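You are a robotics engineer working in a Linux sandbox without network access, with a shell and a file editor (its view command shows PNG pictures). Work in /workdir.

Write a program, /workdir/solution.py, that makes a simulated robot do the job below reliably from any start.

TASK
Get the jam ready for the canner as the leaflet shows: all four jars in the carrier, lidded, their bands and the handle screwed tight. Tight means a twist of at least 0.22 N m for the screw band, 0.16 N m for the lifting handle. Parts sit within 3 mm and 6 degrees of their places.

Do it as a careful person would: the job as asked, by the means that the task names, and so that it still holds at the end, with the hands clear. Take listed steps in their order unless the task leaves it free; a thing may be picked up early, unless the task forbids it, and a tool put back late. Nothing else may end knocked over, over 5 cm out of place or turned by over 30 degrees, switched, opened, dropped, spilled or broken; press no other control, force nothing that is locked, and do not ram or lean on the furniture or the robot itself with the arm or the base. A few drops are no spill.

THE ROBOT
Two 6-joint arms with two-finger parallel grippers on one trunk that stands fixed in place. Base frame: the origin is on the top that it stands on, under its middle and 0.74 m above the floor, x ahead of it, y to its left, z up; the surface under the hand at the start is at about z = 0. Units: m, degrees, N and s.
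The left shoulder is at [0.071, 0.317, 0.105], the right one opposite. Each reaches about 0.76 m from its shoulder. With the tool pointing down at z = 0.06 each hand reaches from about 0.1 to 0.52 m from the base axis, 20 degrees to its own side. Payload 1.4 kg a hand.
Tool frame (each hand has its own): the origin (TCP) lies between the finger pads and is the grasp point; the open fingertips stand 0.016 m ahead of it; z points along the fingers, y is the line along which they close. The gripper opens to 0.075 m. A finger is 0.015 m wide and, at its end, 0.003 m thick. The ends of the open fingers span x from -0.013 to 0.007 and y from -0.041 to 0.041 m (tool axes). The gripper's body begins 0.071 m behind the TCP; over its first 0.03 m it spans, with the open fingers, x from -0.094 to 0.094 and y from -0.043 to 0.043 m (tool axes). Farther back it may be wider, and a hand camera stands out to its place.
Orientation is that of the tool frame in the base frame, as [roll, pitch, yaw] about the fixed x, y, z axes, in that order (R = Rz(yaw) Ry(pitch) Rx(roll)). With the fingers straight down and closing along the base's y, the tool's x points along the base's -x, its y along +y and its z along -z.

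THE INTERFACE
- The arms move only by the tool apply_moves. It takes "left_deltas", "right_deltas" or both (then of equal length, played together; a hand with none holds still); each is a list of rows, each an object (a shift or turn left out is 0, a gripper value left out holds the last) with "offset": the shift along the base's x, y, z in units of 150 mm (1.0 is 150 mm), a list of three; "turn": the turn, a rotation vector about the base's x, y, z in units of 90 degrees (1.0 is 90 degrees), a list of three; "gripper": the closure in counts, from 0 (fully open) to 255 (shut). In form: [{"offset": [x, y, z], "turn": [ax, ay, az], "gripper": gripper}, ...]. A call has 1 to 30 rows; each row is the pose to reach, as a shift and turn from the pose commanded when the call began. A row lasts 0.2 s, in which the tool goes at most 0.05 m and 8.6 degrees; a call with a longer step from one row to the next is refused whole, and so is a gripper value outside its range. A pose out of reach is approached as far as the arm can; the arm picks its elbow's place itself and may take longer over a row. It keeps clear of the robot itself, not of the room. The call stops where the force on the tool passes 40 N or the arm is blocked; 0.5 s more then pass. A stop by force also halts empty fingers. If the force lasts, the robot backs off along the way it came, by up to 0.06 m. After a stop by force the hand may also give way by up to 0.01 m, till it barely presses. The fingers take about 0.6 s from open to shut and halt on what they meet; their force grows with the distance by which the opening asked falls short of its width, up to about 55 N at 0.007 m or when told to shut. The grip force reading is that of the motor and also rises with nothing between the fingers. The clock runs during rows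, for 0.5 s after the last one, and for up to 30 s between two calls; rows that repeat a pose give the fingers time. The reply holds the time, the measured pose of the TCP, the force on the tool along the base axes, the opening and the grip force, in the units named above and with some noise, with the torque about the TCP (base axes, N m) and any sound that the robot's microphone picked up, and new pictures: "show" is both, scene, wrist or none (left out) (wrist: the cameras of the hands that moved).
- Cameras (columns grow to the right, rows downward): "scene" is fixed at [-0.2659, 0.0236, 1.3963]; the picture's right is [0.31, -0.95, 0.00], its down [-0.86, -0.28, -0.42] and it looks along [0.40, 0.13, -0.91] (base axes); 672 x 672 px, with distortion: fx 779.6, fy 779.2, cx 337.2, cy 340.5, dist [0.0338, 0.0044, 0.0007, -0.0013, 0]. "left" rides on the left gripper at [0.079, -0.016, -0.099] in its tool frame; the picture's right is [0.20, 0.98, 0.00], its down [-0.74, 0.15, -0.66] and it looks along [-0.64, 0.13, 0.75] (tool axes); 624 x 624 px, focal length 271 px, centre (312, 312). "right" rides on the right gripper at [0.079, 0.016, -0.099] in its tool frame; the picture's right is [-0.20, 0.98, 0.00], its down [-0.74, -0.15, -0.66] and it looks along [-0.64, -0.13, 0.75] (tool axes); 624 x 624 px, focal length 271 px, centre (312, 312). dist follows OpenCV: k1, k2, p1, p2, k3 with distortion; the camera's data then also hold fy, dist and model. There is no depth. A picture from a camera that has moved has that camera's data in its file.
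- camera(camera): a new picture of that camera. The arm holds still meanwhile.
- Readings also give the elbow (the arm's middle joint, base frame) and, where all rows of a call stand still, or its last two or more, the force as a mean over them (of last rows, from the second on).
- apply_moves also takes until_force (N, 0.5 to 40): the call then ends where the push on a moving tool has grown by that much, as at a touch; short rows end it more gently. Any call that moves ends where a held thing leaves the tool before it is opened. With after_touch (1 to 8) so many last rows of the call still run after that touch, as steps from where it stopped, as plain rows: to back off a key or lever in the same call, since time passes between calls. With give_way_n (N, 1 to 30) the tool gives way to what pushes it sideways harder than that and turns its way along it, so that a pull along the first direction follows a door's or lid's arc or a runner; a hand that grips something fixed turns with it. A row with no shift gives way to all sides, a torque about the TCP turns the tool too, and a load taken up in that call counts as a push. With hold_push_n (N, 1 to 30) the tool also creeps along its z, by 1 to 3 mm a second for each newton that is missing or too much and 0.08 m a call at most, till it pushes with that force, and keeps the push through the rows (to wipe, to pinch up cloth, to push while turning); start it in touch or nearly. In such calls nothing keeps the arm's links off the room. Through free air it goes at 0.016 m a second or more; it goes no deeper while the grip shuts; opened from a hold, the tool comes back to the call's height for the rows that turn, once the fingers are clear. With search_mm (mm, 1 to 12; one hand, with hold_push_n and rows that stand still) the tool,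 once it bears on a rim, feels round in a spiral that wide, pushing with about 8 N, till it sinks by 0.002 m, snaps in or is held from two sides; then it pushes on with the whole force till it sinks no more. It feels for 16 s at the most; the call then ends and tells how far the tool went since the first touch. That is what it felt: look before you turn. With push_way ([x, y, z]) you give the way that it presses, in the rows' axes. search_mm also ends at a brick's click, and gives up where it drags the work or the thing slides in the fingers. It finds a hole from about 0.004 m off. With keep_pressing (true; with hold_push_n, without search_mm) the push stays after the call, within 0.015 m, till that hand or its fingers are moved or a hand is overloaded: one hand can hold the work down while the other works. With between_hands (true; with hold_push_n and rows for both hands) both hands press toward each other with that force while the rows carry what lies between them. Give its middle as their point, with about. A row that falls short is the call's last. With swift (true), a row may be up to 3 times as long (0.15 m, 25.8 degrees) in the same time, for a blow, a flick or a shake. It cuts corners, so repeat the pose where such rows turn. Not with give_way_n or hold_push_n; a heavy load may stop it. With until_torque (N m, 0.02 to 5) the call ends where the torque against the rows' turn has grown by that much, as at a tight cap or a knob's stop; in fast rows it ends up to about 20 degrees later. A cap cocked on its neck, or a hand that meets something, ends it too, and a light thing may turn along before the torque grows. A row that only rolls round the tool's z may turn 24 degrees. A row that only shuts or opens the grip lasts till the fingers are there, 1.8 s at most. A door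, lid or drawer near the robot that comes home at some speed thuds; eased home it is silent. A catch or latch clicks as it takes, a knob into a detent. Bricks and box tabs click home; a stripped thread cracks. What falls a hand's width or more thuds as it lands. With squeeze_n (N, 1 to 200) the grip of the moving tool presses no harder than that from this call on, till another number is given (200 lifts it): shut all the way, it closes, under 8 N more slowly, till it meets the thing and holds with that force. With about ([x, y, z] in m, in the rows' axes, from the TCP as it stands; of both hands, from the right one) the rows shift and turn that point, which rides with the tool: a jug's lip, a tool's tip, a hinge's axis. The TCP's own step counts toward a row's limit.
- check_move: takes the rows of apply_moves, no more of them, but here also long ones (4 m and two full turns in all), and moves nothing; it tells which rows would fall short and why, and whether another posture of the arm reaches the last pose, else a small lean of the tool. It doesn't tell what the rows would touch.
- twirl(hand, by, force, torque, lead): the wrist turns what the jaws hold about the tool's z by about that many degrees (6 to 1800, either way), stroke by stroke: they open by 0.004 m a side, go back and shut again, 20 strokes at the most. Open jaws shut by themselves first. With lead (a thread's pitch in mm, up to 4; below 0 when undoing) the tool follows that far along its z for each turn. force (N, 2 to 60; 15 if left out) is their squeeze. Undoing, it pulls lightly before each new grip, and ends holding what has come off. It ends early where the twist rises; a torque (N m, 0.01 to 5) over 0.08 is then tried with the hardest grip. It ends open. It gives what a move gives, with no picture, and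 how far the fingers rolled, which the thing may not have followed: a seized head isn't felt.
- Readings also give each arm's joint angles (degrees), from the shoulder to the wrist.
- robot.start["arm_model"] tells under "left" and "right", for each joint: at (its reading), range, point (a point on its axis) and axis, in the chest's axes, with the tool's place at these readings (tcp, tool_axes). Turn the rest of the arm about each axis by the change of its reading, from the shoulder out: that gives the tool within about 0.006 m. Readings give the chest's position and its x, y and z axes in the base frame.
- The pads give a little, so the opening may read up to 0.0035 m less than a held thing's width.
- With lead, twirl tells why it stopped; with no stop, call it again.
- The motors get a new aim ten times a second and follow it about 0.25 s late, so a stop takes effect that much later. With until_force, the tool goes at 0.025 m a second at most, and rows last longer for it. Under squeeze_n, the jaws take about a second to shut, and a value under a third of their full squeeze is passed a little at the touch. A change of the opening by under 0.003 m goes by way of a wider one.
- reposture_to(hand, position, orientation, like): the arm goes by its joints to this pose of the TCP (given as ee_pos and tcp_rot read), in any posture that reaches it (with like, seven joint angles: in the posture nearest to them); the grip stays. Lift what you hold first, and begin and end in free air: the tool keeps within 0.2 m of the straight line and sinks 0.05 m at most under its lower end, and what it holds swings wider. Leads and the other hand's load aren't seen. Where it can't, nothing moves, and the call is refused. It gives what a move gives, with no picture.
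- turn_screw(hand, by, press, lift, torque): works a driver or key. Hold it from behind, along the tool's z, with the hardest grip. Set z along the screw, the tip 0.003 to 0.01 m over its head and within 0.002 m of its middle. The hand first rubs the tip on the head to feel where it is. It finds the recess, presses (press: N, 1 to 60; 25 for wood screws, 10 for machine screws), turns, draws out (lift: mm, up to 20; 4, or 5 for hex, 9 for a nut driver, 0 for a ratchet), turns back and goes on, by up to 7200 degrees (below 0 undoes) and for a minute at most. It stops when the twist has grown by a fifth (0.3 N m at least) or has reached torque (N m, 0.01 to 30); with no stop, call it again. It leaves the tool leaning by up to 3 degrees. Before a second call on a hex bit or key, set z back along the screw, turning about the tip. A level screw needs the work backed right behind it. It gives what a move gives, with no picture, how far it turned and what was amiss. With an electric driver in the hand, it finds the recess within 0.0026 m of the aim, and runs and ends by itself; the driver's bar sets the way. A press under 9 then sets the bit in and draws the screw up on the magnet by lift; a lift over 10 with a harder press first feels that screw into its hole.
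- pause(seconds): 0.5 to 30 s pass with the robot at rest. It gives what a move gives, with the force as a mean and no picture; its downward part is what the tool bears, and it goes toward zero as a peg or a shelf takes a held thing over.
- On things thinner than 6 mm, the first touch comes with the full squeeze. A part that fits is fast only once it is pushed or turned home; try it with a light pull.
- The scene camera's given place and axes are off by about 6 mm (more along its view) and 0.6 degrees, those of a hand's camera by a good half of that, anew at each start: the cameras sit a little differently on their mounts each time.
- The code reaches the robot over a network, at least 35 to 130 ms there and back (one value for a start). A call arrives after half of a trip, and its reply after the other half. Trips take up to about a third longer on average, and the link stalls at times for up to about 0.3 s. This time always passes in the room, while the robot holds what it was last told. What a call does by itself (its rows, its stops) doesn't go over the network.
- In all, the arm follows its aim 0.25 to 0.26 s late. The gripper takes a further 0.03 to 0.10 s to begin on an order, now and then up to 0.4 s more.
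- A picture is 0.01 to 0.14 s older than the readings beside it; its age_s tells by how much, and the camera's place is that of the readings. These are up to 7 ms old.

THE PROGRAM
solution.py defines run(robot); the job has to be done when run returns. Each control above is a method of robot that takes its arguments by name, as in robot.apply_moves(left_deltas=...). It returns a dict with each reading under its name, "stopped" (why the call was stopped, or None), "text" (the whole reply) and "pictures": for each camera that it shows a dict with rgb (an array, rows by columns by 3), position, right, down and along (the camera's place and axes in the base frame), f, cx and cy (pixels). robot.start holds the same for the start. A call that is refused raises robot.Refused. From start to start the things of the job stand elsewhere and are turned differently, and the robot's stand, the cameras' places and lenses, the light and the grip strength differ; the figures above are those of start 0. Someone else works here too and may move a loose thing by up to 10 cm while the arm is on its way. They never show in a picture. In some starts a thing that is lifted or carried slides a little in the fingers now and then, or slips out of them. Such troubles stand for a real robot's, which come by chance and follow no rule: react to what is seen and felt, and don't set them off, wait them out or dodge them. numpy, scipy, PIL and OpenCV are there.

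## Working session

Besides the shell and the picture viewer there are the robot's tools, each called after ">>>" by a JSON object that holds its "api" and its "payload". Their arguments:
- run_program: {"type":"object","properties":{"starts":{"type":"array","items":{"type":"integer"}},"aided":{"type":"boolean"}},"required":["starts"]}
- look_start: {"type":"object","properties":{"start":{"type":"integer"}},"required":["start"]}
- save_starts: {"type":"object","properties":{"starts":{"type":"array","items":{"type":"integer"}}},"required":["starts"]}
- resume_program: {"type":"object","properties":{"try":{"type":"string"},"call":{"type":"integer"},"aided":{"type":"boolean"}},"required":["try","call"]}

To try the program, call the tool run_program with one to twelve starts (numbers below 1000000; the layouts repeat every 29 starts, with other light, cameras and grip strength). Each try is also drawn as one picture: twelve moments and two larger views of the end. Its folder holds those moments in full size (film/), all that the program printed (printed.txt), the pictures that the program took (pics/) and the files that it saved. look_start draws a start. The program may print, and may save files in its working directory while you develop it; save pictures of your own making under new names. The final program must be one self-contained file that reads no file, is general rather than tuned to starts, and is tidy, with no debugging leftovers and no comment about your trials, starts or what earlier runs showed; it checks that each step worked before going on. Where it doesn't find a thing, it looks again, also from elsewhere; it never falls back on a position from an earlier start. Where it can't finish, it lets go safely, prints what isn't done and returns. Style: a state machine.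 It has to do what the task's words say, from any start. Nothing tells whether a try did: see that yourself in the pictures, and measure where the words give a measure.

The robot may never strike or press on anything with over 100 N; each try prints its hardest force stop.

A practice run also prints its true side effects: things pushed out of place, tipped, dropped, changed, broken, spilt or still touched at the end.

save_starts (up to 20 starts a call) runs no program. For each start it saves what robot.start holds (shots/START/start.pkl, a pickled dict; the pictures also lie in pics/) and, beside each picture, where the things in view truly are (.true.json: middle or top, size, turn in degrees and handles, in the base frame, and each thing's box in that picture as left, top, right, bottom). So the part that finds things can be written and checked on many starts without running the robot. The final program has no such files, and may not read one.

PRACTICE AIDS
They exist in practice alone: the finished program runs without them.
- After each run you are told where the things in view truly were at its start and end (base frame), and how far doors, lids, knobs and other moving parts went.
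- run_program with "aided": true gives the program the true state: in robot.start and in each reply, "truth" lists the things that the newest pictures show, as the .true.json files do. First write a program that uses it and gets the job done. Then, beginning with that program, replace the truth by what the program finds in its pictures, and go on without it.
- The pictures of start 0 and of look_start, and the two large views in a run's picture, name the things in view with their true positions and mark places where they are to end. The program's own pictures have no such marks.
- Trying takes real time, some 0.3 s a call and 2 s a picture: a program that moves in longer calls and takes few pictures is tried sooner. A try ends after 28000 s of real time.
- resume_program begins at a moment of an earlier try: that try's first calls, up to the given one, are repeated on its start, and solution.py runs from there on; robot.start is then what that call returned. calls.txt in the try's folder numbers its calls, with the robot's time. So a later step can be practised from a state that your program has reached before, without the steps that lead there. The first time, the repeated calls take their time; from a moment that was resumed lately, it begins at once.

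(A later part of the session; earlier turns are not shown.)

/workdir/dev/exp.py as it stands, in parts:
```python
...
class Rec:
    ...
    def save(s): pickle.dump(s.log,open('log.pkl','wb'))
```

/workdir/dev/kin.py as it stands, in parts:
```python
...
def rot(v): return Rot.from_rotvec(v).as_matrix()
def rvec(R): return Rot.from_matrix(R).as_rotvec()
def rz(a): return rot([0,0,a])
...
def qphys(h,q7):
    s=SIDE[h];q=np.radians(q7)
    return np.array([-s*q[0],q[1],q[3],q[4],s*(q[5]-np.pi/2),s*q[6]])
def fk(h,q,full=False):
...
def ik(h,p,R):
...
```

>>> {"api": "run_program", "payload": {"starts": [2], "aided": true}}

```text
start 2: the program ran to its end; ended at 62 s after 53 calls; force stops 0; side effects: none; picture: runs/003_start2/film.png
truly, at the start (base frame, m): jar carrier middle [0.387, 0.202, 0.013], turned -93.0 degrees; jam jar middle [0.171, 0.24, 0.035], turned -83.0 degrees; jar lid middle [0.24, -0.074, 0.008], turned 85.0 degrees; jam jar middle [0.205, 0.419, 0.035], turned 110.0 degrees; jar lid middle [0.228, -0.307, 0.008], turned -157.0 degrees; jam jar middle [0.31, 0.426, 0.035], turned -21.0 degrees; jar lid middle [0.453, -0.074, 0.008], turned 14.0 degrees; jam jar middle [0.22, 0.592, 0.035], turned 156.0 degrees; jar lid middle [0.458, 0.004, 0.008], turned 11.0 degrees; screw band middle [0.334, -0.124, 0.011], turned 158.0 degrees; screw band middle [0.299, -0.253, 0.011], turned -90.0 degrees; screw band middle [0.243, 0.008, 0.011], turned -69.0 degrees; screw band middle [0.379, -0.288, 0.011], turned 154.0 degrees; lifting handle middle [0.569, 0.393, 0.062], turned 81.0 degrees; handle holder middle [0.323, 0.59, 0.014], turned -90.0 degrees; leaflet middle [0.694, 0.129, 0.133], turned -95.0 degrees
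truly, at the end (base frame, m): jar carrier middle [0.387, 0.202, 0.013], turned -93.0 degrees; jam jar middle [0.171, 0.24, 0.035], turned -83.0 degrees; jar lid middle [0.24, -0.074, 0.008], turned 85.0 degrees; jam jar middle [0.205, 0.419, 0.035], turned 110.0 degrees; jar lid middle [0.228, -0.307, 0.008], turned -157.0 degrees; jam jar middle [0.31, 0.426, 0.035], turned -21.0 degrees; jar lid middle [0.453, -0.074, 0.008], turned 14.0 degrees; jam jar middle [0.22, 0.592, 0.035], turned 156.0 degrees; jar lid middle [0.458, 0.004, 0.008], turned 11.0 degrees; screw band middle [0.334, -0.124, 0.011], turned 158.0 degrees; screw band middle [0.299, -0.253, 0.011], turned -90.0 degrees; screw band middle [0.243, 0.008, 0.011], turned -69.0 degrees; screw band middle [0.379, -0.288, 0.011], turned 154.0 degrees; lifting handle middle [0.569, 0.393, 0.062], turned 81.0 degrees; leaflet middle [0.694, 0.129, 0.133], turned -95.0 degrees; handle holder middle [0.323, 0.59, 0.014], turned -90.0 degrees
here)', 'left hand would fall short': 'row 1 (row 1: joint 4 at its end (1 is at the shoulder); short by 0.231 m and 0.0 degrees; no clear posture reaches the last pose from here)', 'truth': [{'name': 'jar carrier', 'centre': [0.387, 0.202, 0.013], 'size': [0.208, 0.208, 0.026], 'yaw': -93.0, 'tilt': 0, 'foot_top_z': [0.0, 0.026]}, {'name': 'jam jar', 'centre': [0.171, 0.24, 0.035], 'size': [0.054, 0.054, 0.07], 'yaw': -83.0, 'tilt': 0, 'foot_top_z': [0.0, 0.07]}, {'name': 'jar lid', 'centre': [0.24, -0.074, 0.008], 'size': [0.044, 0.044, 0.015], 'yaw': 85.0, 'tilt': 0, 'foot_top_z': [0.0, 0.015]}, {'name': 'jam jar', 'centre': [0.205, 0.419, 0.035], 'size': [0.054, 0.054, 0.07], 'yaw': 110.0, 'tilt': 0, 'foot_top_z': [0.0, 0.07]}, {'name': 'jar lid', 'centre': [0.228,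 -0.307, 0.008], 'size': [0.044, 0.044, 0.015], 'yaw': -157.0, 'tilt': 0, 'foot_top_z': [0.0, 0.015]}, {'name': 'jam jar', 'centre': [0.31, 0.426, 0.035], 'size': [0.054, 0.054, 0.07], 'yaw': -21.0, 'tilt': 0, 'foot_top_z': [0.0, 0.07]}, {'name': 'jar lid', 'centre': [0.453, -0.074, 0.008], 'size': [0.044, 0.044, 0.015], 'yaw': 14.0, 'tilt': 0, 'foot_top_z': [0.0, 0.015]}, {'name': 'jam jar', 'centre': [0.22, 0.592, 0.035], 'size': [0.054, 0.054, 0.07], 'yaw': 156.0, 'tilt': 0, 'foot_top_z': [0.0, 0.07]}, {'name': 'jar lid', 'centre': [0.458, 0.004, 0.008], 'size': [0.044, 0.044, 0.015], 'yaw': 11.0, 'tilt': 0, 'foot_top_z': [0.0, 0.015]}, {'name': 'screw band', 'centre': [0.334, -0.124, 0.011], 'size': [0.052, 0.052, 0.021], 'yaw': 158.0, 'tilt': 0, 'foot_top_z': [0.0, 0.021]}, {'name': 'screw band', 'centre': [0.299, -0.253, 0.011], 'size': [0.052, 0.052, 0.021], 'yaw': -90.0, 'tilt': 0, 'foot_top_z': [0.0, 0.021]}, {'name': 'screw band', 'centre': [0.243, 0.008, 0.011], 'size': [0.052, 0.052, 0.021], 'yaw': -69.0, 'tilt': 0, 'foot_top_z': [0.0, 0.021]}, {'name': 'screw band', 'centre': [0.379, -0.288, 0.011], 'size': [0.052, 0.052, 0.021], 'yaw': 154.0, 'tilt': 0, 'foot_top_z': [0.0, 0.021]}, {'name': 'lifting handle', 'centre': [0.569, 0.393, 0.062], 'size': [0.032, 0.032, 0.124], 'yaw': 81.0, 'tilt': 0, 'foot_top_z': [0.0, 0.124]}, {'name': 'leaflet', 'centre': [0.694, 0.129, 0.133], 'size': [0.42, 0.193, 0.265], 'yaw': -95.0, 'tilt': 0, 'foot_top_z': [0.0, 0.265]}, {'name': 'handle holder', 'centre': [0.323, 0.59, 0.014], 'size': [0.07, 0.07, 0.028], 'yaw': -90.0, 'tilt': 0, 'foot_top_z': [0.0, 0.028]}], 'pictures': {}}
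dict_keys(['stopped', 'text', 'taken', 'truth', 'pictures']) taken
```

```bash
cd /workdir/runs/003_start2; ls . pics | head -30; cut -c1-420 printed.txt | head -90
```

```text
.:
calls.txt
film
film.png
log.pkl
pics
printed.txt
solution.py

pics:
000_left.json
000_left.png
000_right.json
000_right.png
000_scene.json
000_scene.png
001_left.json
001_left.png
002_left.json
002_left.png
003_left.json
003_left.png
004_left.json
004_left.png
006_left.json
006_left.png
007_left.json
007_left.png
008_left.json
008_left.png
<class 'list'> [{'name': 'jar carrier', 'centre': [0.387, 0.202, 0.013], 'size': [0.208, 0.208, 0.026], 'yaw': -93.0, 'tilt': 0, 'foot_top_z': [0.0, 0.026]}, {'name': 'jam jar', 'centre': [0.171, 0.24, 0.035], 'size': [0.054, 0.054, 0.07], 'yaw': -83.0, 'tilt': 0, 'foot_top_z': [0.0, 0.07]}, {'name': 'jar lid', 'c
(0, 0, 0.12, 0, 0) m8 t1.6 p [0.3843 0.1994 0.1213] lag [-2.7 -2.6  1.3] [-0.5 -0.1  0.5] F [-2.8, 0.6, -1.2] M [0.0, 0.0, 0.02] w 0.0751 0.1
time: 1.6
left_ee_pos: [0.3843, 0.1994, 0.1213]
left_tcp_rot: [-179.5, 0.2, 163.8]
left_ft_force: [-2.8, 0.6, -1.2]
left_mean force: [-2.47, 0.32, -1.31]
left_moment: [0.0, 0.0, 0.02]
left_grip_width: 0.0751
left_finger_force: 0.1
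left_joint angles: [16.9, 24.9, 0.0, 74.9, 80.0, 89.5, 0.7]
left_elbow: [0.1851, 0.262, 0.3449]
right_ee_pos: [0.3973, -0.2939, 0.1225]
right_tcp_rot: [179.4, -1.2, 179.8]
right_ft_force: [0.2, -1.3, 0.4]
right_mean force: [-0.01, -0.06, -0.13]
right_moment: [-0.01, 0.0, 0.02]
right_grip_width: 0.0751
right_finger_force: 0.1
right_joint angles: [0.6, 25.8, 0.0, 73.6, 81.8, 89.4, 0.8]
right_elbow: [0.1951, -0.2992, 0.343]
left joints allow a turn about the tool's z of: [120.0, -120.0]
chest position: [-0.0, -0.0002, 0.105]
chest axes: [[1.0, 0.0, 0.0], [0.0, 1.0, 0.0], [0.0, 0.0, 1.0]]
dict_keys(['stopped', 'text', 'time', 'left_ee_pos', 'left_tcp_rot', 'left_ft_force', 'left_mean force', 'left_moment', 'left_grip_width', 'left_finger_force', 'left_joint angles', 'left_elbow', 'right_ee_pos', 'right_tcp_rot', 'right_ft_force', 'right_mean force', 'right_moment', 'right_grip_width', 'right_finger_force', 'right_joint angles', 'right_elbow', "left joints allow a turn about the tool's z of", 'chest po
(0, 0, 0.08, 0, 0) m17 t2.8 p [0.3872 0.1993 0.087 ] lag [ 0.2 -2.7  7. ] [-0.7 -0.4  0.3] F [0.6, -0.1, 1.5] M [-0.03, 0.03, 0.03] w 0.0751 0.0
(0, 0, 0.05, 0, 0) m23 t4.0 p [0.3874 0.199  0.0578] lag [ 0.4 -3.   7.8] [-0.7 -0.7  0.3] F [0.3, -0.4, 0.4] M [-0.02, 0.03, 0.02] w 0.0751 0.0
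(0, 0, 0.12, 0, 0) m8 t5.3 p [0.3858 0.1988 0.1209] lag [-1.2 -3.2  0.9] [-0.5 -0.   0.2] F [-1.3, 0.2, -1.3] M [-0.02, 0.01, 0.02] w 0.0751 0.2
(0, 0, 0.12, 45, 0) m9 t7.7 p [0.3869 0.1994 0.1158] lag [-0.1 -2.6 -4.2] [-0.3  1.1 -0.8] F [3.9, -0.3, 1.2] M [0.0, 0.03, -0.06] w 0.0751 0.1
(0, 0, 0.12, 90, 0) m12 t10.1 p [0.3868 0.2    0.1171] lag [-0.2 -2.  -2.9] [-0.3  0.8 -0.8] F [2.5, -0.6, 0.6] M [-0.02, -0.02, -0.02] w 0.0751 0.0
(0, 0, 0.12, 45, 0) m9 t12.4 p [0.3856 0.2026 0.1218] lag [-1.4  0.6  1.8] [-0.5 -0.5  0.8] F [-3.5, 0.6, -1.1] M [-0.04, 0.0, 0.01] w 0.0751 0.1
(0, 0, 0.12, 0, 0) m8 t14.8 p [0.3847 0.2027 0.1228] lag [-2.3  0.7  2.8] [-0.4 -0.4  1. ] F [-1.8, 1.1, -1.1] M [-0.01, 0.02, 0.01] w 0.0751 0.1
(0, 0, 0.12, -45, 0) m9 t17.2 p [0.3881 0.2014 0.1157] lag [ 1.1 -0.6 -4.3] [0.  0.9 1. ] F [3.2, -0.8, 0.8] M [-0.03, 0.07, 0.02] w 0.0751 0.1
(0, 0, 0.12, -90, 0) m12 t19.6 p [0.3879 0.2022 0.1161] lag [ 0.9  0.2 -3.9] [0.2 1.  1. ] F [2.9, -0.6, 0.7] M [-0.02, 0.02, 0.05] w 0.0751 0.0
(0, 0, 0.12, -45, 0) m9 t21.9 p [0.3847 0.2005 0.1216] lag [-2.3 -1.5  1.6] [-0.4 -0.5 -1. ] F [-3.0, 1.6, -1.7] M [-0.03, -0.02, -0.03] w 0.0751 0.2
(0, 0, 0.12, 0, 0) m8 t24.3 p [0.3849 0.2006 0.123 ] lag [-2.1 -1.4  3. ] [-0.5 -0.6 -0.9] F [-3.5, 0.8, -1.2] M [-0.03, -0.01, -0.08] w 0.0751 0.0
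(0, 0.05, 0.12, 0, 0) m9 t25.7 p [0.3868 0.2524 0.1141] lag [-0.2  0.4 -5.9] [ 0.1  1.2 -0.4] F [2.3, -1.2, 0.6] M [-0.03, 0.02, 0.0] w 0.0751 0.0
(0, 0, 0.12, 0, 0) m8 t27.1 p [0.3845 0.203  0.1229] lag [-2.5  1.   2.9] [-0.3 -0.4 -0.1] F [-2.4, 0.0, -1.2] M [-0.01, -0.05, -0.03] w 0.0751 0.0
(0, -0.05, 0.12, 0, 0) m6 t28.4 p [0.3835 0.1515 0.1229] lag [-3.5 -0.5  2.9] [-0.4 -0.4 -0.1] F [-3.5, 1.3, -1.2] M [-0.01, -0.01, 0.01] w 0.0751 0.0
(0, 0, 0.12, 0, 0) m8 t29.8 p [0.3857 0.2021 0.1149] lag [-1.3  0.1 -5.1] [ 0.1  1.  -0.2] F [2.9, -0.4, 1.0] M [0.02, 0.01, -0.03] w 0.0751 0.1
(-0.08, 0, 0.12, 0, 0) m13 t31.4 p [0.3077 0.2019 0.1169] lag [ 0.7 -0.1 -3.1] [0.2 1.  0. ] F [2.7, -0.6, 1.1] M [0.02, 0.05, -0.02] w 0.0751 0.1
(0, 0, 0.12, 0, 0) m8 t33.0 p [0.3832 0.2012 0.1216] lag [-3.8 -0.8  1.6] [-0.4 -0.6 -0.4] F [-4.0, 1.2, -1.4] M [-0.01, -0.04, -0.03] w 0.0751 0.0
(0, 0, 0.2, 0, 20) m14 t34.5 p [0.3852 0.2004 0.2009] lag [-1.8 -1.6  0.9] [-0.1  0.3 -0.5] F [1.6, 0.0, 2.3] M [-0.01, 0.06, -0.02] w 0.0751 0.1
(0, 0, 0.12, 0, 0) m8 t36.1 p [0.3829 0.2011 0.1215] lag [-4.1 -0.9  1.5] [-0.3 -0.2 -0.4] F [-3.1, 0.2, -1.1] M [0.0, -0.01, -0.03] w 0.0751 0.1
(-0.13, 0, 0.1, 0, 0) m18 t37.9 p [0.2569 0.2021 0.1022] lag [-0.1  0.1  2.2] [-0.   0.4  0.1] F [3.1, -0.4, 1.3] M [0.0, 0.03, -0.02] w 0.0751 0.0
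(0.06, 0, 0.09, 0, 0) m6 t39.8 p [0.4453 0.2025 0.095 ] lag [-1.7  0.5  5. ] [-0.3 -0.7 -0.6] F [-4.0, -0.7, -0.4] M [0.03, -0.02, 0.02] w 0.0751 0.0
 t40.8 p [0.3856 0.2028 0.1128] lag [-1.4  0.8  2.8] [ 0.   0.7 -0.4] F [0.9, -0.5, 1.2] M [0.0, -0.05, -0.07] w 0.0751 0.0
[0.002, 0, 0] t41.6 p [0.3874 0.2024 0.1105] lag [-1.6  0.4  0.5] [-0.   0.2 -0.2] F [0.0, 0.4, -0.1] M [0.02, 0.04, -0.02] w 0.0751 0.1
[0.002, 0, 0] t42.3 p [0.3873 0.2026 0.1103] lag [-3.7  0.6  0.3] [-0.   0.3 -0.2] F [-2.2, 0.5, -0.4] M [0.01, 0.0, 0.0] w 0.0751 0.0
[0.002, 0, 0] t43.1 p [0.3882 0.2029 0.1112] lag [-4.8  0.9  1.2] [-0.1  0.1 -0.1] F [-2.8, 0.7, -0.7] M [-0.01, -0.02, -0.02] w 0.0751 0.0
[0.002, 0, 0] t43.8 p [0.3917 0.2019 0.1129] lag [-3.3 -0.1  2.9] [-0.3 -0.5 -0.2] F [-3.6, 1.0, -1.7] M [-0.03, -0.03, 0.03] w 0.0751 0.1
[-0.002, 0, 0] t44.6 p [0.3919 0.2017 0.1129] lag [-1.1 -0.3  2.9] [-0.3 -0.6 -0.2] F [-1.4, 0.7, -0.4] M [-0.01, 0.0, -0.01] w 0.0751 0.0
[-0.002, 0, 0] t45.3 p [0.3921 0.2017 0.113 ] lag [ 1.1 -0.3  3. ] [-0.3 -0.6 -0.2] F [0.5, -0.4, 0.5] M [-0.01, 0.0, -0.01] w 0.0751 0.0
[-0.002, 0, 0] t46.1 p [0.3902 0.2017 0.1118] lag [ 1.2 -0.3  1.8] [-0.2 -0.3 -0.2] F [1.0, -0.9, 1.0] M [-0.01, 0.01, -0.01] w 0.0751 0.0
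[-0.002, 0, 0] t46.8 p [0.3879 0.2019 0.109 ] lag [ 0.9 -0.1 -1. ] [-0.   0.3 -0.3] F [2.8, -0.1, 1.7] M [0.02, 0.06, -0.01] w 0.0751 0.0
[-0.002, 0, 0] t47.6 p [0.3857 0.2024 0.1061] lag [ 0.7  0.4 -3.9] [ 0.1  0.8 -0.2] F [2.8, -0.4, 1.4] M [0.01, 0.04, -0.03] w 0.0751 0.2
[0, 0.002, 0] t48.3 p [0.386  0.2036 0.1059] lag [ 1.  -0.4 -4.1] [ 0.2  0.9 -0.1] F [2.7, -0.4, 0.2] M [0.03, 0.0, 0.0] w 0.0751 0.0
[0, 0.002, 0] t49.1 p [0.3862 0.2041 0.1059] lag [ 1.2 -1.9 -4.1] [ 0.2  0.9 -0. ] F [3.4, -1.1, 0.7] M [0.0, 0.02, 0.01] w 0.0751 0.0
[0, 0.002, 0] t49.8 p [0.3861 0.2045 0.1059] lag [ 1.1 -3.5 -4.1] [ 0.2  0.9 -0. ] F [3.0, -1.6, 1.8] M [0.01, -0.01, 0.0] w 0.0751 0.1
[0, 0.002, 0] t50.6 p [0.3851 0.2071 0.1045] lag [ 0.1 -2.9 -5.5] [0.2 1.2 0.3] F [4.0, -1.6, 1.0] M [-0.02, 0.03, -0.01] w 0.0751 0.0
[0, -0.002, 0] t51.3 p [0.3849 0.2068 0.105 ] lag [-0.1 -1.2 -5. ] [0.2 1.1 0.3] F [3.1, -0.8, 0.7] M [0.02, 0.01, 0.01] w 0.0751 0.1
[0, -0.002, 0] t52.1 p [0.385  0.206  0.1048] lag [ 0.  -0.  -5.2] [0.2 1.1 0.2] F [2.8, -0.3, 0.3] M [0.03, 0.01, 0.04] w 0.0751 0.1
[0, -0.002, 0] t52.8 p [0.3848 0.2054 0.1046] lag [-0.2  1.4 -5.4] [0.2 1.  0.1] F [2.2, 0.4, 0.5] M [-0.04, 0.01, -0.01] w 0.0751 0.1
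[0, -0.002, 0] t53.6 p [0.3843 0.2042 0.1048] lag [-0.7  2.2 -5.2] [ 0.2  1.1 -0. ] F [1.5, -0.6, -0.3] M [-0.01, 0.0, -0.01] w 0.0751 0.0
[0, -0.002, 0] t54.4 p [0.3839 0.2029 0.1047] lag [-1.1  2.9 -5.3] [ 0.2  1.1 -0.1] F [-0.2, 0.3, 0.7] M [-0.05, 0.0, -0.01] w 0.0751 0.0
[0, 0, 0.002] t55.1 p [0.3832 0.2021 0.1048] lag [-1.8  2.1 -7.2] [ 0.2  1.1 -0.1] F [-0.1, -0.5, -1.2] M [-0.01, -0.01, -0.02] w 0.0751 0.0
[0, 0, 0.002] t55.8 p [0.383  0.2021 0.1052] lag [-2.   2.1 -8.8] [ 0.2  1.2 -0.1] F [-0.6, 0.9, -1.1] M [-0.02, -0.03, 0.0] w 0.0751 0.2
[0, 0, 0.002] t56.6 p [0.3841 0.2017 0.1091] lag [-0.9  1.7 -6.9] [ 0.1  0.8 -0.1] F [-1.4, 1.2, -1.2] M [0.0, -0.04, -0.02] w 0.0751 0.1
[0, 0, 0.002] t57.3 p [0.3842 0.2016 0.1109] lag [-0.8  1.6 -7.1] [ 0.2  0.9 -0.1] F [-1.5, 1.3, -1.8] M [0.0, 0.01, -0.03] w 0.0751 0.1
[0, 0, -0.002] t58.1 p [0.3842 0.2016 0.111 ] lag [-0.8  1.6 -5. ] [ 0.1  0.8 -0.1] F [0.1, 0.3, -0.9] M [0.0, 0.0, -0.03] w 0.0751 0.1
[0, 0, -0.002] t58.8 p [0.3846 0.2013 0.1109] lag [-0.4  1.3 -3.1] [ 0.1  0.7 -0.1] F [2.7, 0.4, -0.1] M [-0.05, 0.05, -0.06] w 0.0751 0.0
[0, 0, -0.002] t59.6 p [0.3853 0.2011 0.1106] lag [ 0.3  1.1 -1.4] [ 0.   0.5 -0.1] F [1.9, -0.6, 1.3] M [-0.03, 0.0, -0.05] w 0.0751 0.0
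[0, 0, -0.002] t60.4 p [0.3857 0.201  0.1091] lag [ 0.7  1.  -0.9] [ 0.   0.5 -0.1] F [2.8, -0.6, 1.8] M [-0.01, 0.02, -0.01] w 0.0751 0.1
[0, 0, -0.002] t61.1 p [0.3846 0.2012 0.1049] lag [-0.4  1.2 -3.1] [ 0.1  0.8 -0.1] F [1.5, -1.4, 0.9] M [0.01, 0.0, -0.03] w 0.0751 0.1
[0, 0, -0.002] t61.9 p [0.386  0.2011 0.1043] lag [ 1.   1.1 -1.7] [ 0.   0.5 -0.1] F [2.6, -0.7, 1.8] M [0.02, 0.05, 0.0] w 0.0751 0.0
{'stopped': None, 'text': 'left hand would fall short: row 1 (row 1: joint 4 at its end (1 is at the shoulder); short by 0.231 m and 0.0 degrees; no clear posture reaches the last pose from here)', 'left hand would fall short': 'row 1 (row 1: joint 4 at its end (1 is at the shoulder); short by 0.231 m and 0.0 degrees; no clear posture reaches the last pose from here)', 'truth': [{'name': 'jar carrier', 'centre': [0.3
dict_keys(['stopped', 'text', 'taken', 'truth', 'pictures']) taken
```

```bash
cd /workdir/dev; cat > a1.py <<'EOF'
import pickle,sys
from kin import *
from PIL import Image
L=pickle.load(open('../runs/003_start2/log.pkl','rb'))
h='left'
for i,(n,k,o) in enumerate(L):
    if 'left_ee_pos' not in o: continue
    q=qphys(h,o['left_joint angles']);p,R=fk(h,q)
    pm=np.array(o['left_ee_pos']);Rm=Rot.from_euler('xyz',o['left_tcp_rot'],degrees=True).as_matrix()
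    if n=='start': continue
    qc=ik(h,*k['cmd'][h])
    print(i,np.round((p-pm)*1e3,1),np.round(np.degrees(q),1),np.round(np.degrees(ik(h,pm,Rm)-qc),2))
W=Image.new('RGB',(1872,936))
for j,i in enumerate((2,3)): W.paste(Image.fromarray(L[i][2]['pictures'][h]['rgb']).resize((936,936),Image.LANCZOS),(936*j,0))
W.save('/tmp/m0.png')
EOF
python3 a1.py
```

```text
1 [ 0.1 -0.   0.1] [-16.9  24.9  74.9  80.   -0.5   0.7] [-0.22 -0.64  0.6  -0.16 -0.5   0.7 ]
2 [-0.1  0.1 -0.1] [-16.8  25.1  82.4  71.9  -0.5   0.4] [-0.13 -0.5  -0.98  0.87 -0.5   0.41]
3 [ 0.   0.2 -0.3] [-16.8  25.7  88.2  65.2  -0.5   0.5] [-0.16 -0.92 -0.6   0.62 -0.49  0.45]
4 [ 0.1 -0.3 -0.2] [-17.   25.3  74.5  80.   -0.5   0.5] [-0.27 -0.25  0.12 -0.08 -0.5   0.45]
5 [ 0.4 -0.1 -0. ] [-11.7  23.3  78.7  79.   -0.5  44.4] [-0.25  1.23 -0.57  0.41 -0.48 -0.6 ]
6 [-0.3  0.2  0.2] [-9.4 15.3 89.  76.4 -0.4 89.3] [-0.15  0.84 -0.33  0.2  -0.39 -0.68]
7 [-0.1 -0.2  0.1] [-11.2  21.   80.3  78.1  -0.4  45.5] [ 0.3  -1.    0.96 -0.53 -0.42  0.46]
8 [ 0.3  0.2 -0.4] [-16.4  24.5  75.2  79.8  -0.3   0.7] [ 0.24 -1.07  0.81 -0.25 -0.29  0.74]
9 [-0.   0.1  0. ] [-21.7  23.3  78.6  79.   -0.3 -44.2] [ 0.19  1.23 -0.68  0.29 -0.29  0.82]
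10 [-0.1  0.   0.1] [-23.9  15.8  88.5  76.7  -0.2 -89.2] [ 0.2   1.28 -0.77  0.49 -0.21  0.79]
11 [ 0.2 -0.   0. ] [-22.2  20.9  80.4  78.   -0.3 -45.7] [-0.33 -1.11  1.07 -0.59 -0.22 -0.65]
12 [-0.3 -0.3 -0.1] [-17.   24.4  75.2  79.7  -0.3  -0.6] [-0.26 -1.06  0.73 -0.37 -0.31 -0.65]
13 [ 0.2 -0.   0.1] [-8.3 24.  78.1 79.1 -0.1 -0.5] [ 0.04  1.08  0.03  0.09 -0.09 -0.49]
14 [ 0.  -0.2 -0.3] [-16.6  24.4  75.3  79.8  -0.2  -0.2] [ 0.11 -1.13  0.88 -0.25 -0.2  -0.23]
15 [ 0.3  0.2 -0.6] [-24.5  28.8  68.9  81.8  -0.2   0.1] [-0.21 -1.25  1.15 -0.4  -0.2   0.06]
16 [ 0.1 -0.3  0.2] [-16.7  26.1  74.8  80.   -0.2  -0.2] [ 0.02  0.64  0.41 -0.05 -0.2  -0.24]
17 [ 0.1 -0.1 -0.3] [-21.5   9.3  96.6  75.1  -0.2  -0.1] [ 0.14  1.09 -0.38  0.29 -0.2  -0.1 ]
18 [ 0.1  0.1 -0. ] [-16.9  23.9  76.2  79.1  -0.2  -0.2] [-0.24 -1.53  1.72 -0.89 -0.2  -0.18]
19 [-0.1  0.1  0.1] [-16.9   8.7  77.5  74.1  -0.3  -0.2] [-0.24  0.08 -0.36  0.58 -0.26 -0.17]
20 [ 0.4  0.2 -0.1] [-16.9  24.4  75.6  79.7  -0.2  -0.2] [-0.27 -1.19  1.32 -0.43 -0.2  -0.15]
21 [ 0.1 -0.1 -0.3] [-26.3  -1.2 111.1  70.4  -0.2   0. ] [ 0.16  0.2  -0.64  0.74 -0.2  -0.01]
22 [ 0.3  0.1 -0.5] [-14.2  39.5  58.2  81.6  -0.1  -0.6] [-0.01 -1.29  0.9  -0.31 -0.11 -0.58]
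23 [-0.1  0.2 -0.2] [-16.6  25.7  75.9  79.1  -0.1  -0.4] [ 0.09  0.35 -1.02  1.37 -0.19 -0.51]
24 [ 0.1 -0.  -0. ] [-16.6  25.7  76.3  78.2  -0.1  -0.4] [ 0.01 -0.19  0.21  0.19 -0.1  -0.22]
25 [ 0.   0.5 -0.2] [-16.5  25.7  76.4  78.2  -0.1  -0.4] [-0.05 -0.6   0.86  0.04 -0.1  -0.16]
26 [ 0.3 -0.2  0. ] [-16.5  25.7  76.1  78.2  -0.1  -0.4] [-0.04 -1.08  1.33 -0.15 -0.1  -0.07]
27 [-0.1 -0.1  0.1] [-16.5  25.9  75.3  78.2  -0.1  -0.4] [-0.13 -1.37  1.25 -0.48 -0.1  -0.09]
28 [ 0.1 -0.   0.5] [-16.5  25.9  75.2  78.2  -0.1  -0.4] [-0.07 -0.93  0.59 -0.35 -0.1  -0.15]
29 [-0.1 -0.   0.4] [-16.5  25.9  75.2  78.2  -0.1  -0.4] [ 0.02 -0.41 -0.2  -0.09 -0.11 -0.24]
30 [0.2 0.4 0.1] [-16.5  25.9  75.6  78.2  -0.1  -0.4] [ 0.03  0.01 -0.48  0.17 -0.1  -0.24]
31 [ 0.1  0.3 -0.2] [-16.6  25.9  76.4  78.   -0.1  -0.4] [ 0.03  0.52 -0.47  0.25 -0.1  -0.35]
32 [ 0.1 -0.2  0.1] [-16.7  25.9  77.1  77.8  -0.1  -0.3] [ 0.1   0.93 -0.31  0.19 -0.1  -0.32]
33 [-0.2 -0.2 -0.1] [-16.5  25.9  77.2  77.8  -0.1  -0.3] [ 0.01  1.15 -0.57  0.32 -0.09 -0.13]
34 [-0.3 -0.1 -0.1] [-16.4  25.9  77.2  77.8  -0.1  -0.3] [-0.18  1.3  -0.79  0.39 -0.09  0.17]
35 [ 0.   0.2 -0.1] [-16.3  25.9  77.2  77.8  -0.1  -0.4] [-0.42  1.38 -0.91  0.42 -0.09  0.4 ]
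36 [0.1 0.3 0. ] [-15.9  25.8  77.7  77.7  -0.1  -0.4] [-0.34  1.41 -0.56  0.35 -0.09  0.63]
37 [0.1 0.  0.1] [-16.   25.7  77.7  77.7  -0.1  -0.4] [-0.1   1.15 -0.32  0.27 -0.09  0.39]
38 [0.3 0.1 0.2] [-16.1  25.7  77.7  77.6  -0.1  -0.4] [ 0.06  1.09 -0.2   0.2  -0.09  0.12]
39 [-0.3 -0.4  0. ] [-16.3  25.7  77.8  77.6  -0.1  -0.3] [ 0.24  0.85  0.18 -0.03 -0.09 -0.16]
40 [ 0.   0.3 -0.2] [-16.4  25.7  77.8  77.6  -0.1  -0.3] [ 0.32  0.78  0.26  0.07 -0.1  -0.34]
41 [-0.1 -0.2 -0.1] [-16.7  25.7  77.8  77.6  -0.1  -0.2] [ 0.4   0.63  0.49 -0.02 -0.1  -0.51]
42 [ 0.4 -0.1 -0.2] [-16.8  25.7  77.8  77.6  -0.1   0. ] [ 0.25  0.51  1.09 -0.51 -0.1  -0.37]
43 [ 0.2  0.  -0.5] [-16.8  25.7  77.8  77.7  -0.1   0. ] [ 0.24  0.55  1.42 -0.77 -0.1  -0.36]
44 [0.2 0.1 0.3] [-16.8  25.6  76.8  78.4  -0.1   0. ] [ 0.23  0.42  1.1  -0.72 -0.1  -0.35]
45 [0.1 0.2 0.3] [-16.8  25.6  76.4  78.8  -0.1   0. ] [ 0.22  0.54  1.   -0.64 -0.1  -0.34]
46 [0.1 0.2 0.2] [-16.8  25.6  76.4  78.8  -0.1   0. ] [ 0.22  0.46  0.61 -0.27 -0.1  -0.34]
47 [0.1 0.4 0.2] [-16.8  25.6  76.4  78.7  -0.1   0. ] [ 0.2   0.5   0.11  0.09 -0.1  -0.32]
48 [0.2 0.3 0.3] [-16.8  25.6  76.4  78.5  -0.1   0. ] [ 0.2   0.49 -0.3   0.31 -0.1  -0.32]
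49 [ 0.3  0.3 -0.6] [-16.8  25.7  76.8  78.   -0.1   0. ] [ 0.2   0.59 -0.57  0.47 -0.1  -0.32]
50 [-0.2  0.6 -0.4] [-16.8  25.7  77.8  77.4  -0.1   0. ] [ 0.18  0.62 -0.05  0.23 -0.1  -0.3 ]
51 [ 0.   0.2 -0.6] [-16.8  25.7  77.9  76.9  -0.1   0. ] [ 0.23  0.65 -0.47  0.32 -0.1  -0.35]
```

View /tmp/m0.png

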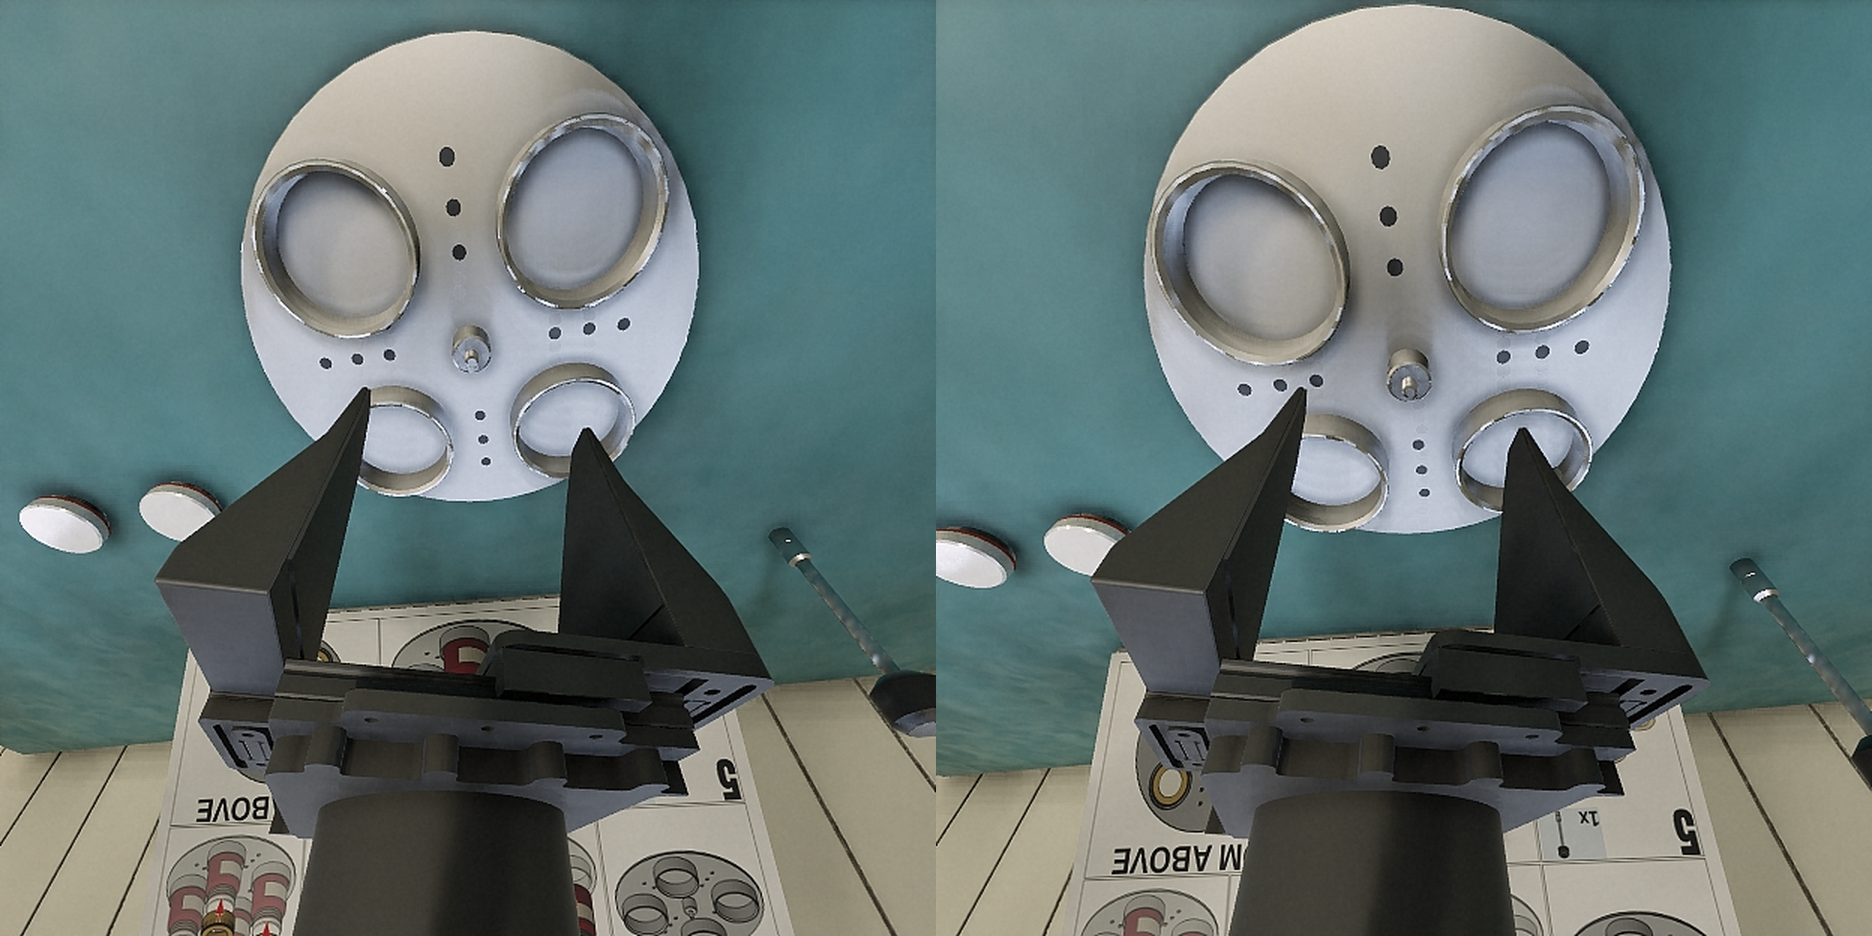

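```bash
cd /workdir/dev; cat > pnp.py <<'EOF'
import pickle,sys,cv2
from kin import *
from scipy.optimize import least_squares
def cam(pic): return np.array(pic['position']),np.array([pic['right'],pic['down'],pic['along']]).T
def proj(c,P,f=270.7):
    X=(P-c[0])@c[1];return X[...,:2]/X[...,2:]*f+311.5
def blobs(rgb):
    g=cv2.GaussianBlur(rgb.astype(np.float32).mean(2),(0,0),.6)
    bg=cv2.morphologyEx(g,cv2.MORPH_CLOSE,cv2.getStructuringElement(cv2.MORPH_ELLIPSE,(23,23)))
    d=1-g/(bg+1)
    n,lab,st,ce=cv2.connectedComponentsWithStats((d>.35).astype(np.uint8))
    out=[]
    for i in range(1,n):
        x,y,w,h,a=st[i]
        if 6<a<300 and a>.55*w*h and max(w,h)<2.5*min(w,h) and x>2 and y>2:
            sl=np.s_[y-2:y+h+2,x-2:x+w+2];m=cv2.dilate((lab[sl]==i).astype(np.uint8),np.ones((3,3)))
            W=np.clip(d[sl]/d[sl][lab[sl]==i].max()-.2,0,.6)*m;Y,X=np.mgrid[0:W.shape[0],0:W.shape[1]]
            out.append(((W*X).sum()/W.sum()+x-2,(W*Y).sum()/W.sum()+y-2))
    return np.array(out)
def dots(C,yaw,rs,z=.004):
    return np.array([[C[0]+r*np.cos(yaw+k*np.pi/2),C[1]+r*np.sin(yaw+k*np.pi/2),z] for k in range(4) for r in rs])
def solve(pic,P):
    c=cam(pic);B=blobs(pic['rgb']);U=proj(c,P)
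    if len(B)==0: return None
    best=None
    for u in U:
        for b in B:
            if np.linalg.norm(b-u)<40:
                D=np.linalg.norm((U+b-u)[:,None]-B,axis=2);s=np.exp(-(D.min(1)/6)**2).sum()
                if best is None or s>best[0]: best=(s,D.argmin(1),D.min(1)<10)
    if best is None: return None
    _,j,ok=best
    for it in range(3):
        if ok.sum()<6: return None
        f=lambda x:(proj((c[0]+x[:3],rot(x[3:])@c[1]),P[ok])-B[j[ok]]).ravel()
        x=least_squares(f,np.zeros(6),loss='soft_l1').x;c2=(c[0]+x[:3],rot(x[3:])@c[1])
        D=np.linalg.norm(proj(c2,P)[:,None]-B,axis=2);j=D.argmin(1);ok=D.min(1)<3
    return c2,ok,B[j],np.sqrt((D.min(1)[ok]**2).mean())
if __name__=='__main__':
    L=pickle.load(open('../runs/003_start2/log.pkl','rb'));h='left'
    C=[.387,.202];yaw=np.radians(-93);rs=np.array([.037,.053,.069])
    pics=[(i,o['pictures'][h]) for i,(n,k,o) in enumerate(L) if h in o['pictures']]
    pic=L[3][2]['pictures'][h];c=cam(pic);B=blobs(pic['rgb'])
    d=np.c_[(B-311.5)/270.7,np.ones(len(B))]@c[1].T;P=c[0]+d*((.004-c[0][2])/d[:,2:]);print(P[np.linalg.norm(P[:,:2]-C,axis=1)<.1,:2]-C)
    for it in range(2):
        S=[(i,solve(p,dots(C,yaw,rs))) for i,p in pics];S=[(i,s) for i,s in S if s]
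        def f(x):
            P=dots(C,yaw,[x[0],x[1],rs[2]])
            return np.concatenate([(proj((s[0][0]+x[2+6*k:5+6*k],rot(x[5+6*k:8+6*k])@s[0][1]),P[s[1]])-s[2][s[1]]).ravel() for k,(i,s) in enumerate(S)])
        x=least_squares(f,np.r_[rs[:2],np.zeros(6*len(S))]).x;rs[:2]=x[:2];print(rs)
    for i,s in S:
        c=cam(L[i][2]['pictures'][h]);dR=s[0][1]@c[1].T;p=np.array(L[i][2]['left_ee_pos'])
        print(i,s[1].sum(),'%.2f'%s[3],'cam',np.round((s[0][0]-c[0])*1e3,1),'tcp',np.round((s[0][0]+dR@(p-c[0])-p)*1e3,1),np.round(np.degrees(rvec(dR)),2),np.round(np.degrees(qphys(h,L[i][2]['left_joint angles']))))
EOF
python3 pnp.py
```

```text
[[-0.0733  0.0541]
 [-0.0693 -0.0045]
 [-0.066   0.0655]
 [-0.054  -0.0039]
 [-0.0406  0.077 ]
 [-0.0386 -0.0032]
 [-0.0038  0.0672]
 [-0.0029  0.0522]
 [-0.0019  0.037 ]
 [ 0.003  -0.0406]
 [ 0.0039 -0.0564]
 [ 0.0049 -0.0723]
 [ 0.0405  0.0003]
 [ 0.0559  0.0812]
 [ 0.0567  0.0009]
 [ 0.0731  0.0016]]
[0.0383 0.0537 0.069 ]
[0.0383 0.0537 0.069 ]
1 12 0.04 cam [ 8.5  3.1 -2.5] tcp [ 3.2 -1.1 -6.1] [ 1.81  2.42 -5.54] [-17.  25.  75.  80.  -0.   1.]
2 12 0.05 cam [7.7 3.7 0.3] tcp [ 2.4 -0.7 -3.4] [ 1.84  2.51 -5.64] [-17.  25.  82.  72.  -0.   0.]
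4 12 0.06 cam [ 9.1  4.1 -2. ] tcp [ 4.2 -0.3 -5.2] [ 1.7   2.2  -5.52] [-17.  25.  74.  80.  -0.   0.]
8 12 0.05 cam [ 8.5  4.2 -1.5] tcp [ 3.7  0.5 -4.9] [ 1.83  2.28 -5.17] [-16.  24.  75.  80.  -0.   1.]
9 12 0.05 cam [14.3  0.1 -1.6] tcp [ 3.6 -0.2 -5.5] [ 1.84  2.67 -5.22] [-22.  23.  79.  79.  -0. -44.]
10 12 0.04 cam [13.4 -6.7 -5.5] tcp [ 1.6 -0.8 -7.1] [ 2.1   2.84 -5.15] [-24.  16.  88.  77.  -0. -89.]
11 12 0.06 cam [14.6 -2.2 -0.9] tcp [ 3.5 -2.6 -5. ] [ 2.04  2.37 -5.82] [-22.  21.  80.  78.  -0. -46.]
12 12 0.05 cam [ 8.4  3.7 -1.4] tcp [ 3.3 -1.  -4.9] [ 1.83  2.29 -5.8 ] [-17.  24.  75.  80.  -0.  -1.]
13 12 0.04 cam [ 7.1  2.2 -1.5] tcp [ 2.3 -2.7 -5.2] [ 1.27  2.79 -5.45] [-8. 24. 78. 79. -0. -0.]
14 12 0.05 cam [ 8.5  3.5 -1.5] tcp [ 3.5 -0.6 -4.9] [ 1.96  2.3  -5.56] [-17.  24.  75.  80.  -0.  -0.]
16 12 0.05 cam [ 9.3  4.3 -1.5] tcp [ 3.6  0.3 -5.2] [ 1.75  2.67 -5.49] [-17.  26.  75.  80.  -0.  -0.]
17 11 0.07 cam [12.9  4.4 -1.3] tcp [ 7.2  1.1 -4.9] [ 1.98  2.38 -5.34] [-22.   9.  97.  75.  -0.  -0.]
18 12 0.04 cam [ 8.6  3.4 -1.7] tcp [ 3.4 -0.9 -5.2] [ 1.93  2.38 -5.66] [-17.  24.  76.  79.  -0.  -0.]
19 11 0.06 cam [ 6.1  4.7 -6.6] tcp [  1.8   0.  -11.8] [ 3.65  2.17 -5.01] [-17.   9.  78.  74.  -0.  -0.]
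20 12 0.04 cam [ 8.9  3.8 -1.4] tcp [ 3.8 -0.6 -4.9] [ 1.83  2.33 -5.68] [-17.  24.  76.  80.  -0.  -0.]
21 8 0.10 cam [16.1  4.1  0.1] tcp [10.   1.2 -3.7] [ 2.27  2.28 -5.36] [-26.  -1. 111.  70.  -0.   0.]
```

```bash
cd /workdir/dev; cat > a2.py <<'EOF'
from pnp import *
L=pickle.load(open('../runs/003_start2/log.pkl','rb'));h='left'
C=[.387,.202];yaw=np.radians(-93);rs=np.array([.04,.056,.072])
S=[]
for i,(n,k,o) in enumerate(L):
    if h in o['pictures']:
        s=solve(o['pictures'][h],dots(C,yaw,rs))
        if s: S.append((i,o,s))
def pose(o): return np.array(o[h+'_ee_pos']),Rot.from_euler('xyz',o[h+'_tcp_rot'],degrees=True).as_matrix()
for i,o,s in S:
    c=cam(o['pictures'][h]);dR=s[0][1]@c[1].T;p,R=pose(o)
    qt=ik(h,s[0][0]+dR@(p-c[0]),dR@R);q=ik(h,p,R)
    print(i,s[1].sum(),'%.2f'%s[3],'tcp',np.round((s[0][0]+dR@(p-c[0])-p)*1e3,1),np.round(np.degrees(rvec(dR)),2),np.round(np.degrees(q)),np.round(np.degrees(qt-q),2))
def res(x):
    out=[]
    for i,o,s in S:
        p,R=pose(o);c=cam(o['pictures'][h]);m=R.T@(c[0]-p),R.T@c[1]
        p2,R2=fk(h,ik(h,p,R)+x[:6])
        cp=p2+R2@(m[0]+x[6:9]);cR=R2@rot(x[9:12])@m[1]
        tp=np.r_[C,0]+x[12:15]+rz(x[15])@(s[0][0]-np.r_[C,0]);tR=rz(x[15])@s[0][1]
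        out.append(np.r_[(tp-cp)*1e3,np.degrees(rvec(tR@cR.T))*3])
    return np.array(out)
sg=np.r_[[.05]*6,[.002]*3,[.005]*3,[.0004]*2,.001,.005]
x=least_squares(lambda x:np.r_[res(x).ravel()/.5,x/sg],np.zeros(16)).x
print(np.degrees(x[:6]),x[6:9]*1e3,np.degrees(x[9:12]),x[12:15]*1e3,np.degrees(x[15]));print(np.round(res(x)/[1,1,1,3,3,3],2))
# rectified view
i,o,s=S[1];pic=o['pictures'][h]
ims=[]
for z in (.004,.018):
    g=np.mgrid[-.11:.11:900j,-.11:.11:900j];P=np.stack([g[1],-g[0],0*g[0]],-1)@rz(yaw).T+[C[0],C[1],z]
    U=proj(s[0],P).astype(np.float32);ims.append(cv2.remap(pic['rgb'],U[...,0],U[...,1],cv2.INTER_CUBIC))
cv2.imwrite('/tmp/m0.png',np.hstack(ims)[...,::-1])
EOF
python3 a2.py
```

```text
1 12 0.04 tcp [ 0.  -0.8  3.2] [ 1.81  2.42 -5.54] [-17.  25.  75.  80.  -0.   1.] [-1.21  3.07 -4.67  4.46  1.08 -4.31]
4 12 0.06 tcp [1.1 0.  4. ] [ 1.7   2.2  -5.52] [-17.  25.  74.  80.  -0.   0.] [-1.02  3.04 -4.89  4.45  1.05 -4.48]
6 12 0.04 tcp [-2.4 -3.9  0.6] [ 1.86  2.62 -5.82] [-9. 15. 89. 76. -0. 89.] [-1.5   3.38 -4.65  4.15  1.54 -4.27]
7 12 0.05 tcp [-1.  -0.3  3. ] [ 1.67  2.31 -5.18] [-11.  21.  80.  78.  -0.  45.] [-1.08  3.08 -4.78  4.29  1.23 -4.09]
8 12 0.05 tcp [0.5 1.  4.5] [ 1.83  2.28 -5.17] [-16.  24.  75.  80.  -0.   1.] [-0.93  2.91 -4.74  4.53  1.15 -4.22]
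9 12 0.05 tcp [2.3 2.6 3.6] [ 1.84  2.67 -5.22] [-22.  23.  79.  79.  -0. -44.] [-0.32  2.78 -4.21  4.58  0.91 -4.86]
10 12 0.04 tcp [3.1 2.4 1.8] [ 2.1   2.84 -5.15] [-24.  16.  89.  77.  -0. -89.] [ 0.1   2.77 -3.77  4.42  1.02 -5.2 ]
11 12 0.05 tcp [2.1 0.2 4.4] [ 2.04  2.37 -5.82] [-22.  21.  80.  78.  -0. -46.] [-0.77  2.64 -4.16  4.47  1.04 -5.03]
12 12 0.05 tcp [ 0.1 -0.4  4.4] [ 1.83  2.29 -5.8 ] [-17.  24.  75.  80.  -0.  -1.] [-1.2   2.9  -4.72  4.53  1.11 -4.59]
14 12 0.05 tcp [ 0.3 -0.1  4.5] [ 1.96  2.3  -5.56] [-17.  24.  75.  80.  -0.  -0.] [-1.18  2.96 -4.79  4.57  1.26 -4.36]
15 12 0.05 tcp [2.  1.2 4. ] [ 2.11  2.11 -5.61] [-25.  29.  69.  82.  -0.   0.] [-0.79  3.51 -5.76  5.02  1.09 -4.8 ]
16 12 0.05 tcp [0.6 0.8 3.9] [ 1.75  2.67 -5.49] [-17.  26.  75.  80.  -0.  -0.] [-0.95  3.25 -5.04  4.83  1.08 -4.5 ]
17 11 0.07 tcp [1.  1.9 4.4] [ 1.98  2.38 -5.34] [-21.   9.  97.  75.  -0.  -0.] [-0.96  2.66 -3.52  3.78  1.13 -4.34]
18 12 0.04 tcp [ 0.1 -0.4  4. ] [ 1.93  2.38 -5.66] [-17.  24.  76.  79.  -0.  -0.] [-1.22  2.98 -4.7   4.54  1.19 -4.42]
20 12 0.04 tcp [ 0.6 -0.1  4.4] [ 1.83  2.33 -5.68] [-17.  24.  76.  80.  -0.  -0.] [-1.14  3.01 -4.84  4.58  1.13 -4.53]
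21 8 0.10 tcp [1.7 2.3 4.8] [ 2.27  2.27 -5.36] [-26.  -1. 111.  70.  -0.  -0.] [-0.98  2.76 -3.23  3.49  1.14 -4.35]
[-0.6974  2.4777 -1.5025  2.095   1.3075 -4.8992] [ 1.532  -2.2147 -7.8535] [ 0.1626 -0.2799  0.1256] [-2.5973  0.8697 -1.6236] -0.26026248045408024
[[ 0.15 -1.41  0.06  0.01  0.04 -0.05]
 [ 0.84 -0.43  0.65 -0.11 -0.18 -0.03]
 [-2.01 -2.1  -1.27  0.   -0.02 -0.3 ]
 [ 0.21  0.1   0.58 -0.14 -0.15  0.3 ]
 [ 0.26 -0.14  1.06  0.02 -0.13  0.31]
 [ 0.41  1.82 -0.06 -0.    0.15  0.28]
 [-0.24  2.95 -1.93  0.04  0.17  0.36]
 [ 0.52 -0.27  0.52  0.02 -0.09 -0.34]
 [-0.01 -0.67  1.1  -0.03 -0.1  -0.32]
 [ 0.1  -0.89  1.07  0.13 -0.12 -0.08]
 [ 1.83  0.49  1.41 -0.03 -0.03 -0.13]
 [ 0.93  0.    0.84  0.07  0.22  0.02]
 [-0.06  0.45 -2.02  0.09  0.08  0.17]
 [ 0.11 -1.02  0.72  0.08 -0.02 -0.18]
 [ 0.44 -0.58  1.01  0.01 -0.08 -0.2 ]
 [ 0.59  0.33 -3.33  0.15  0.16  0.14]]
```

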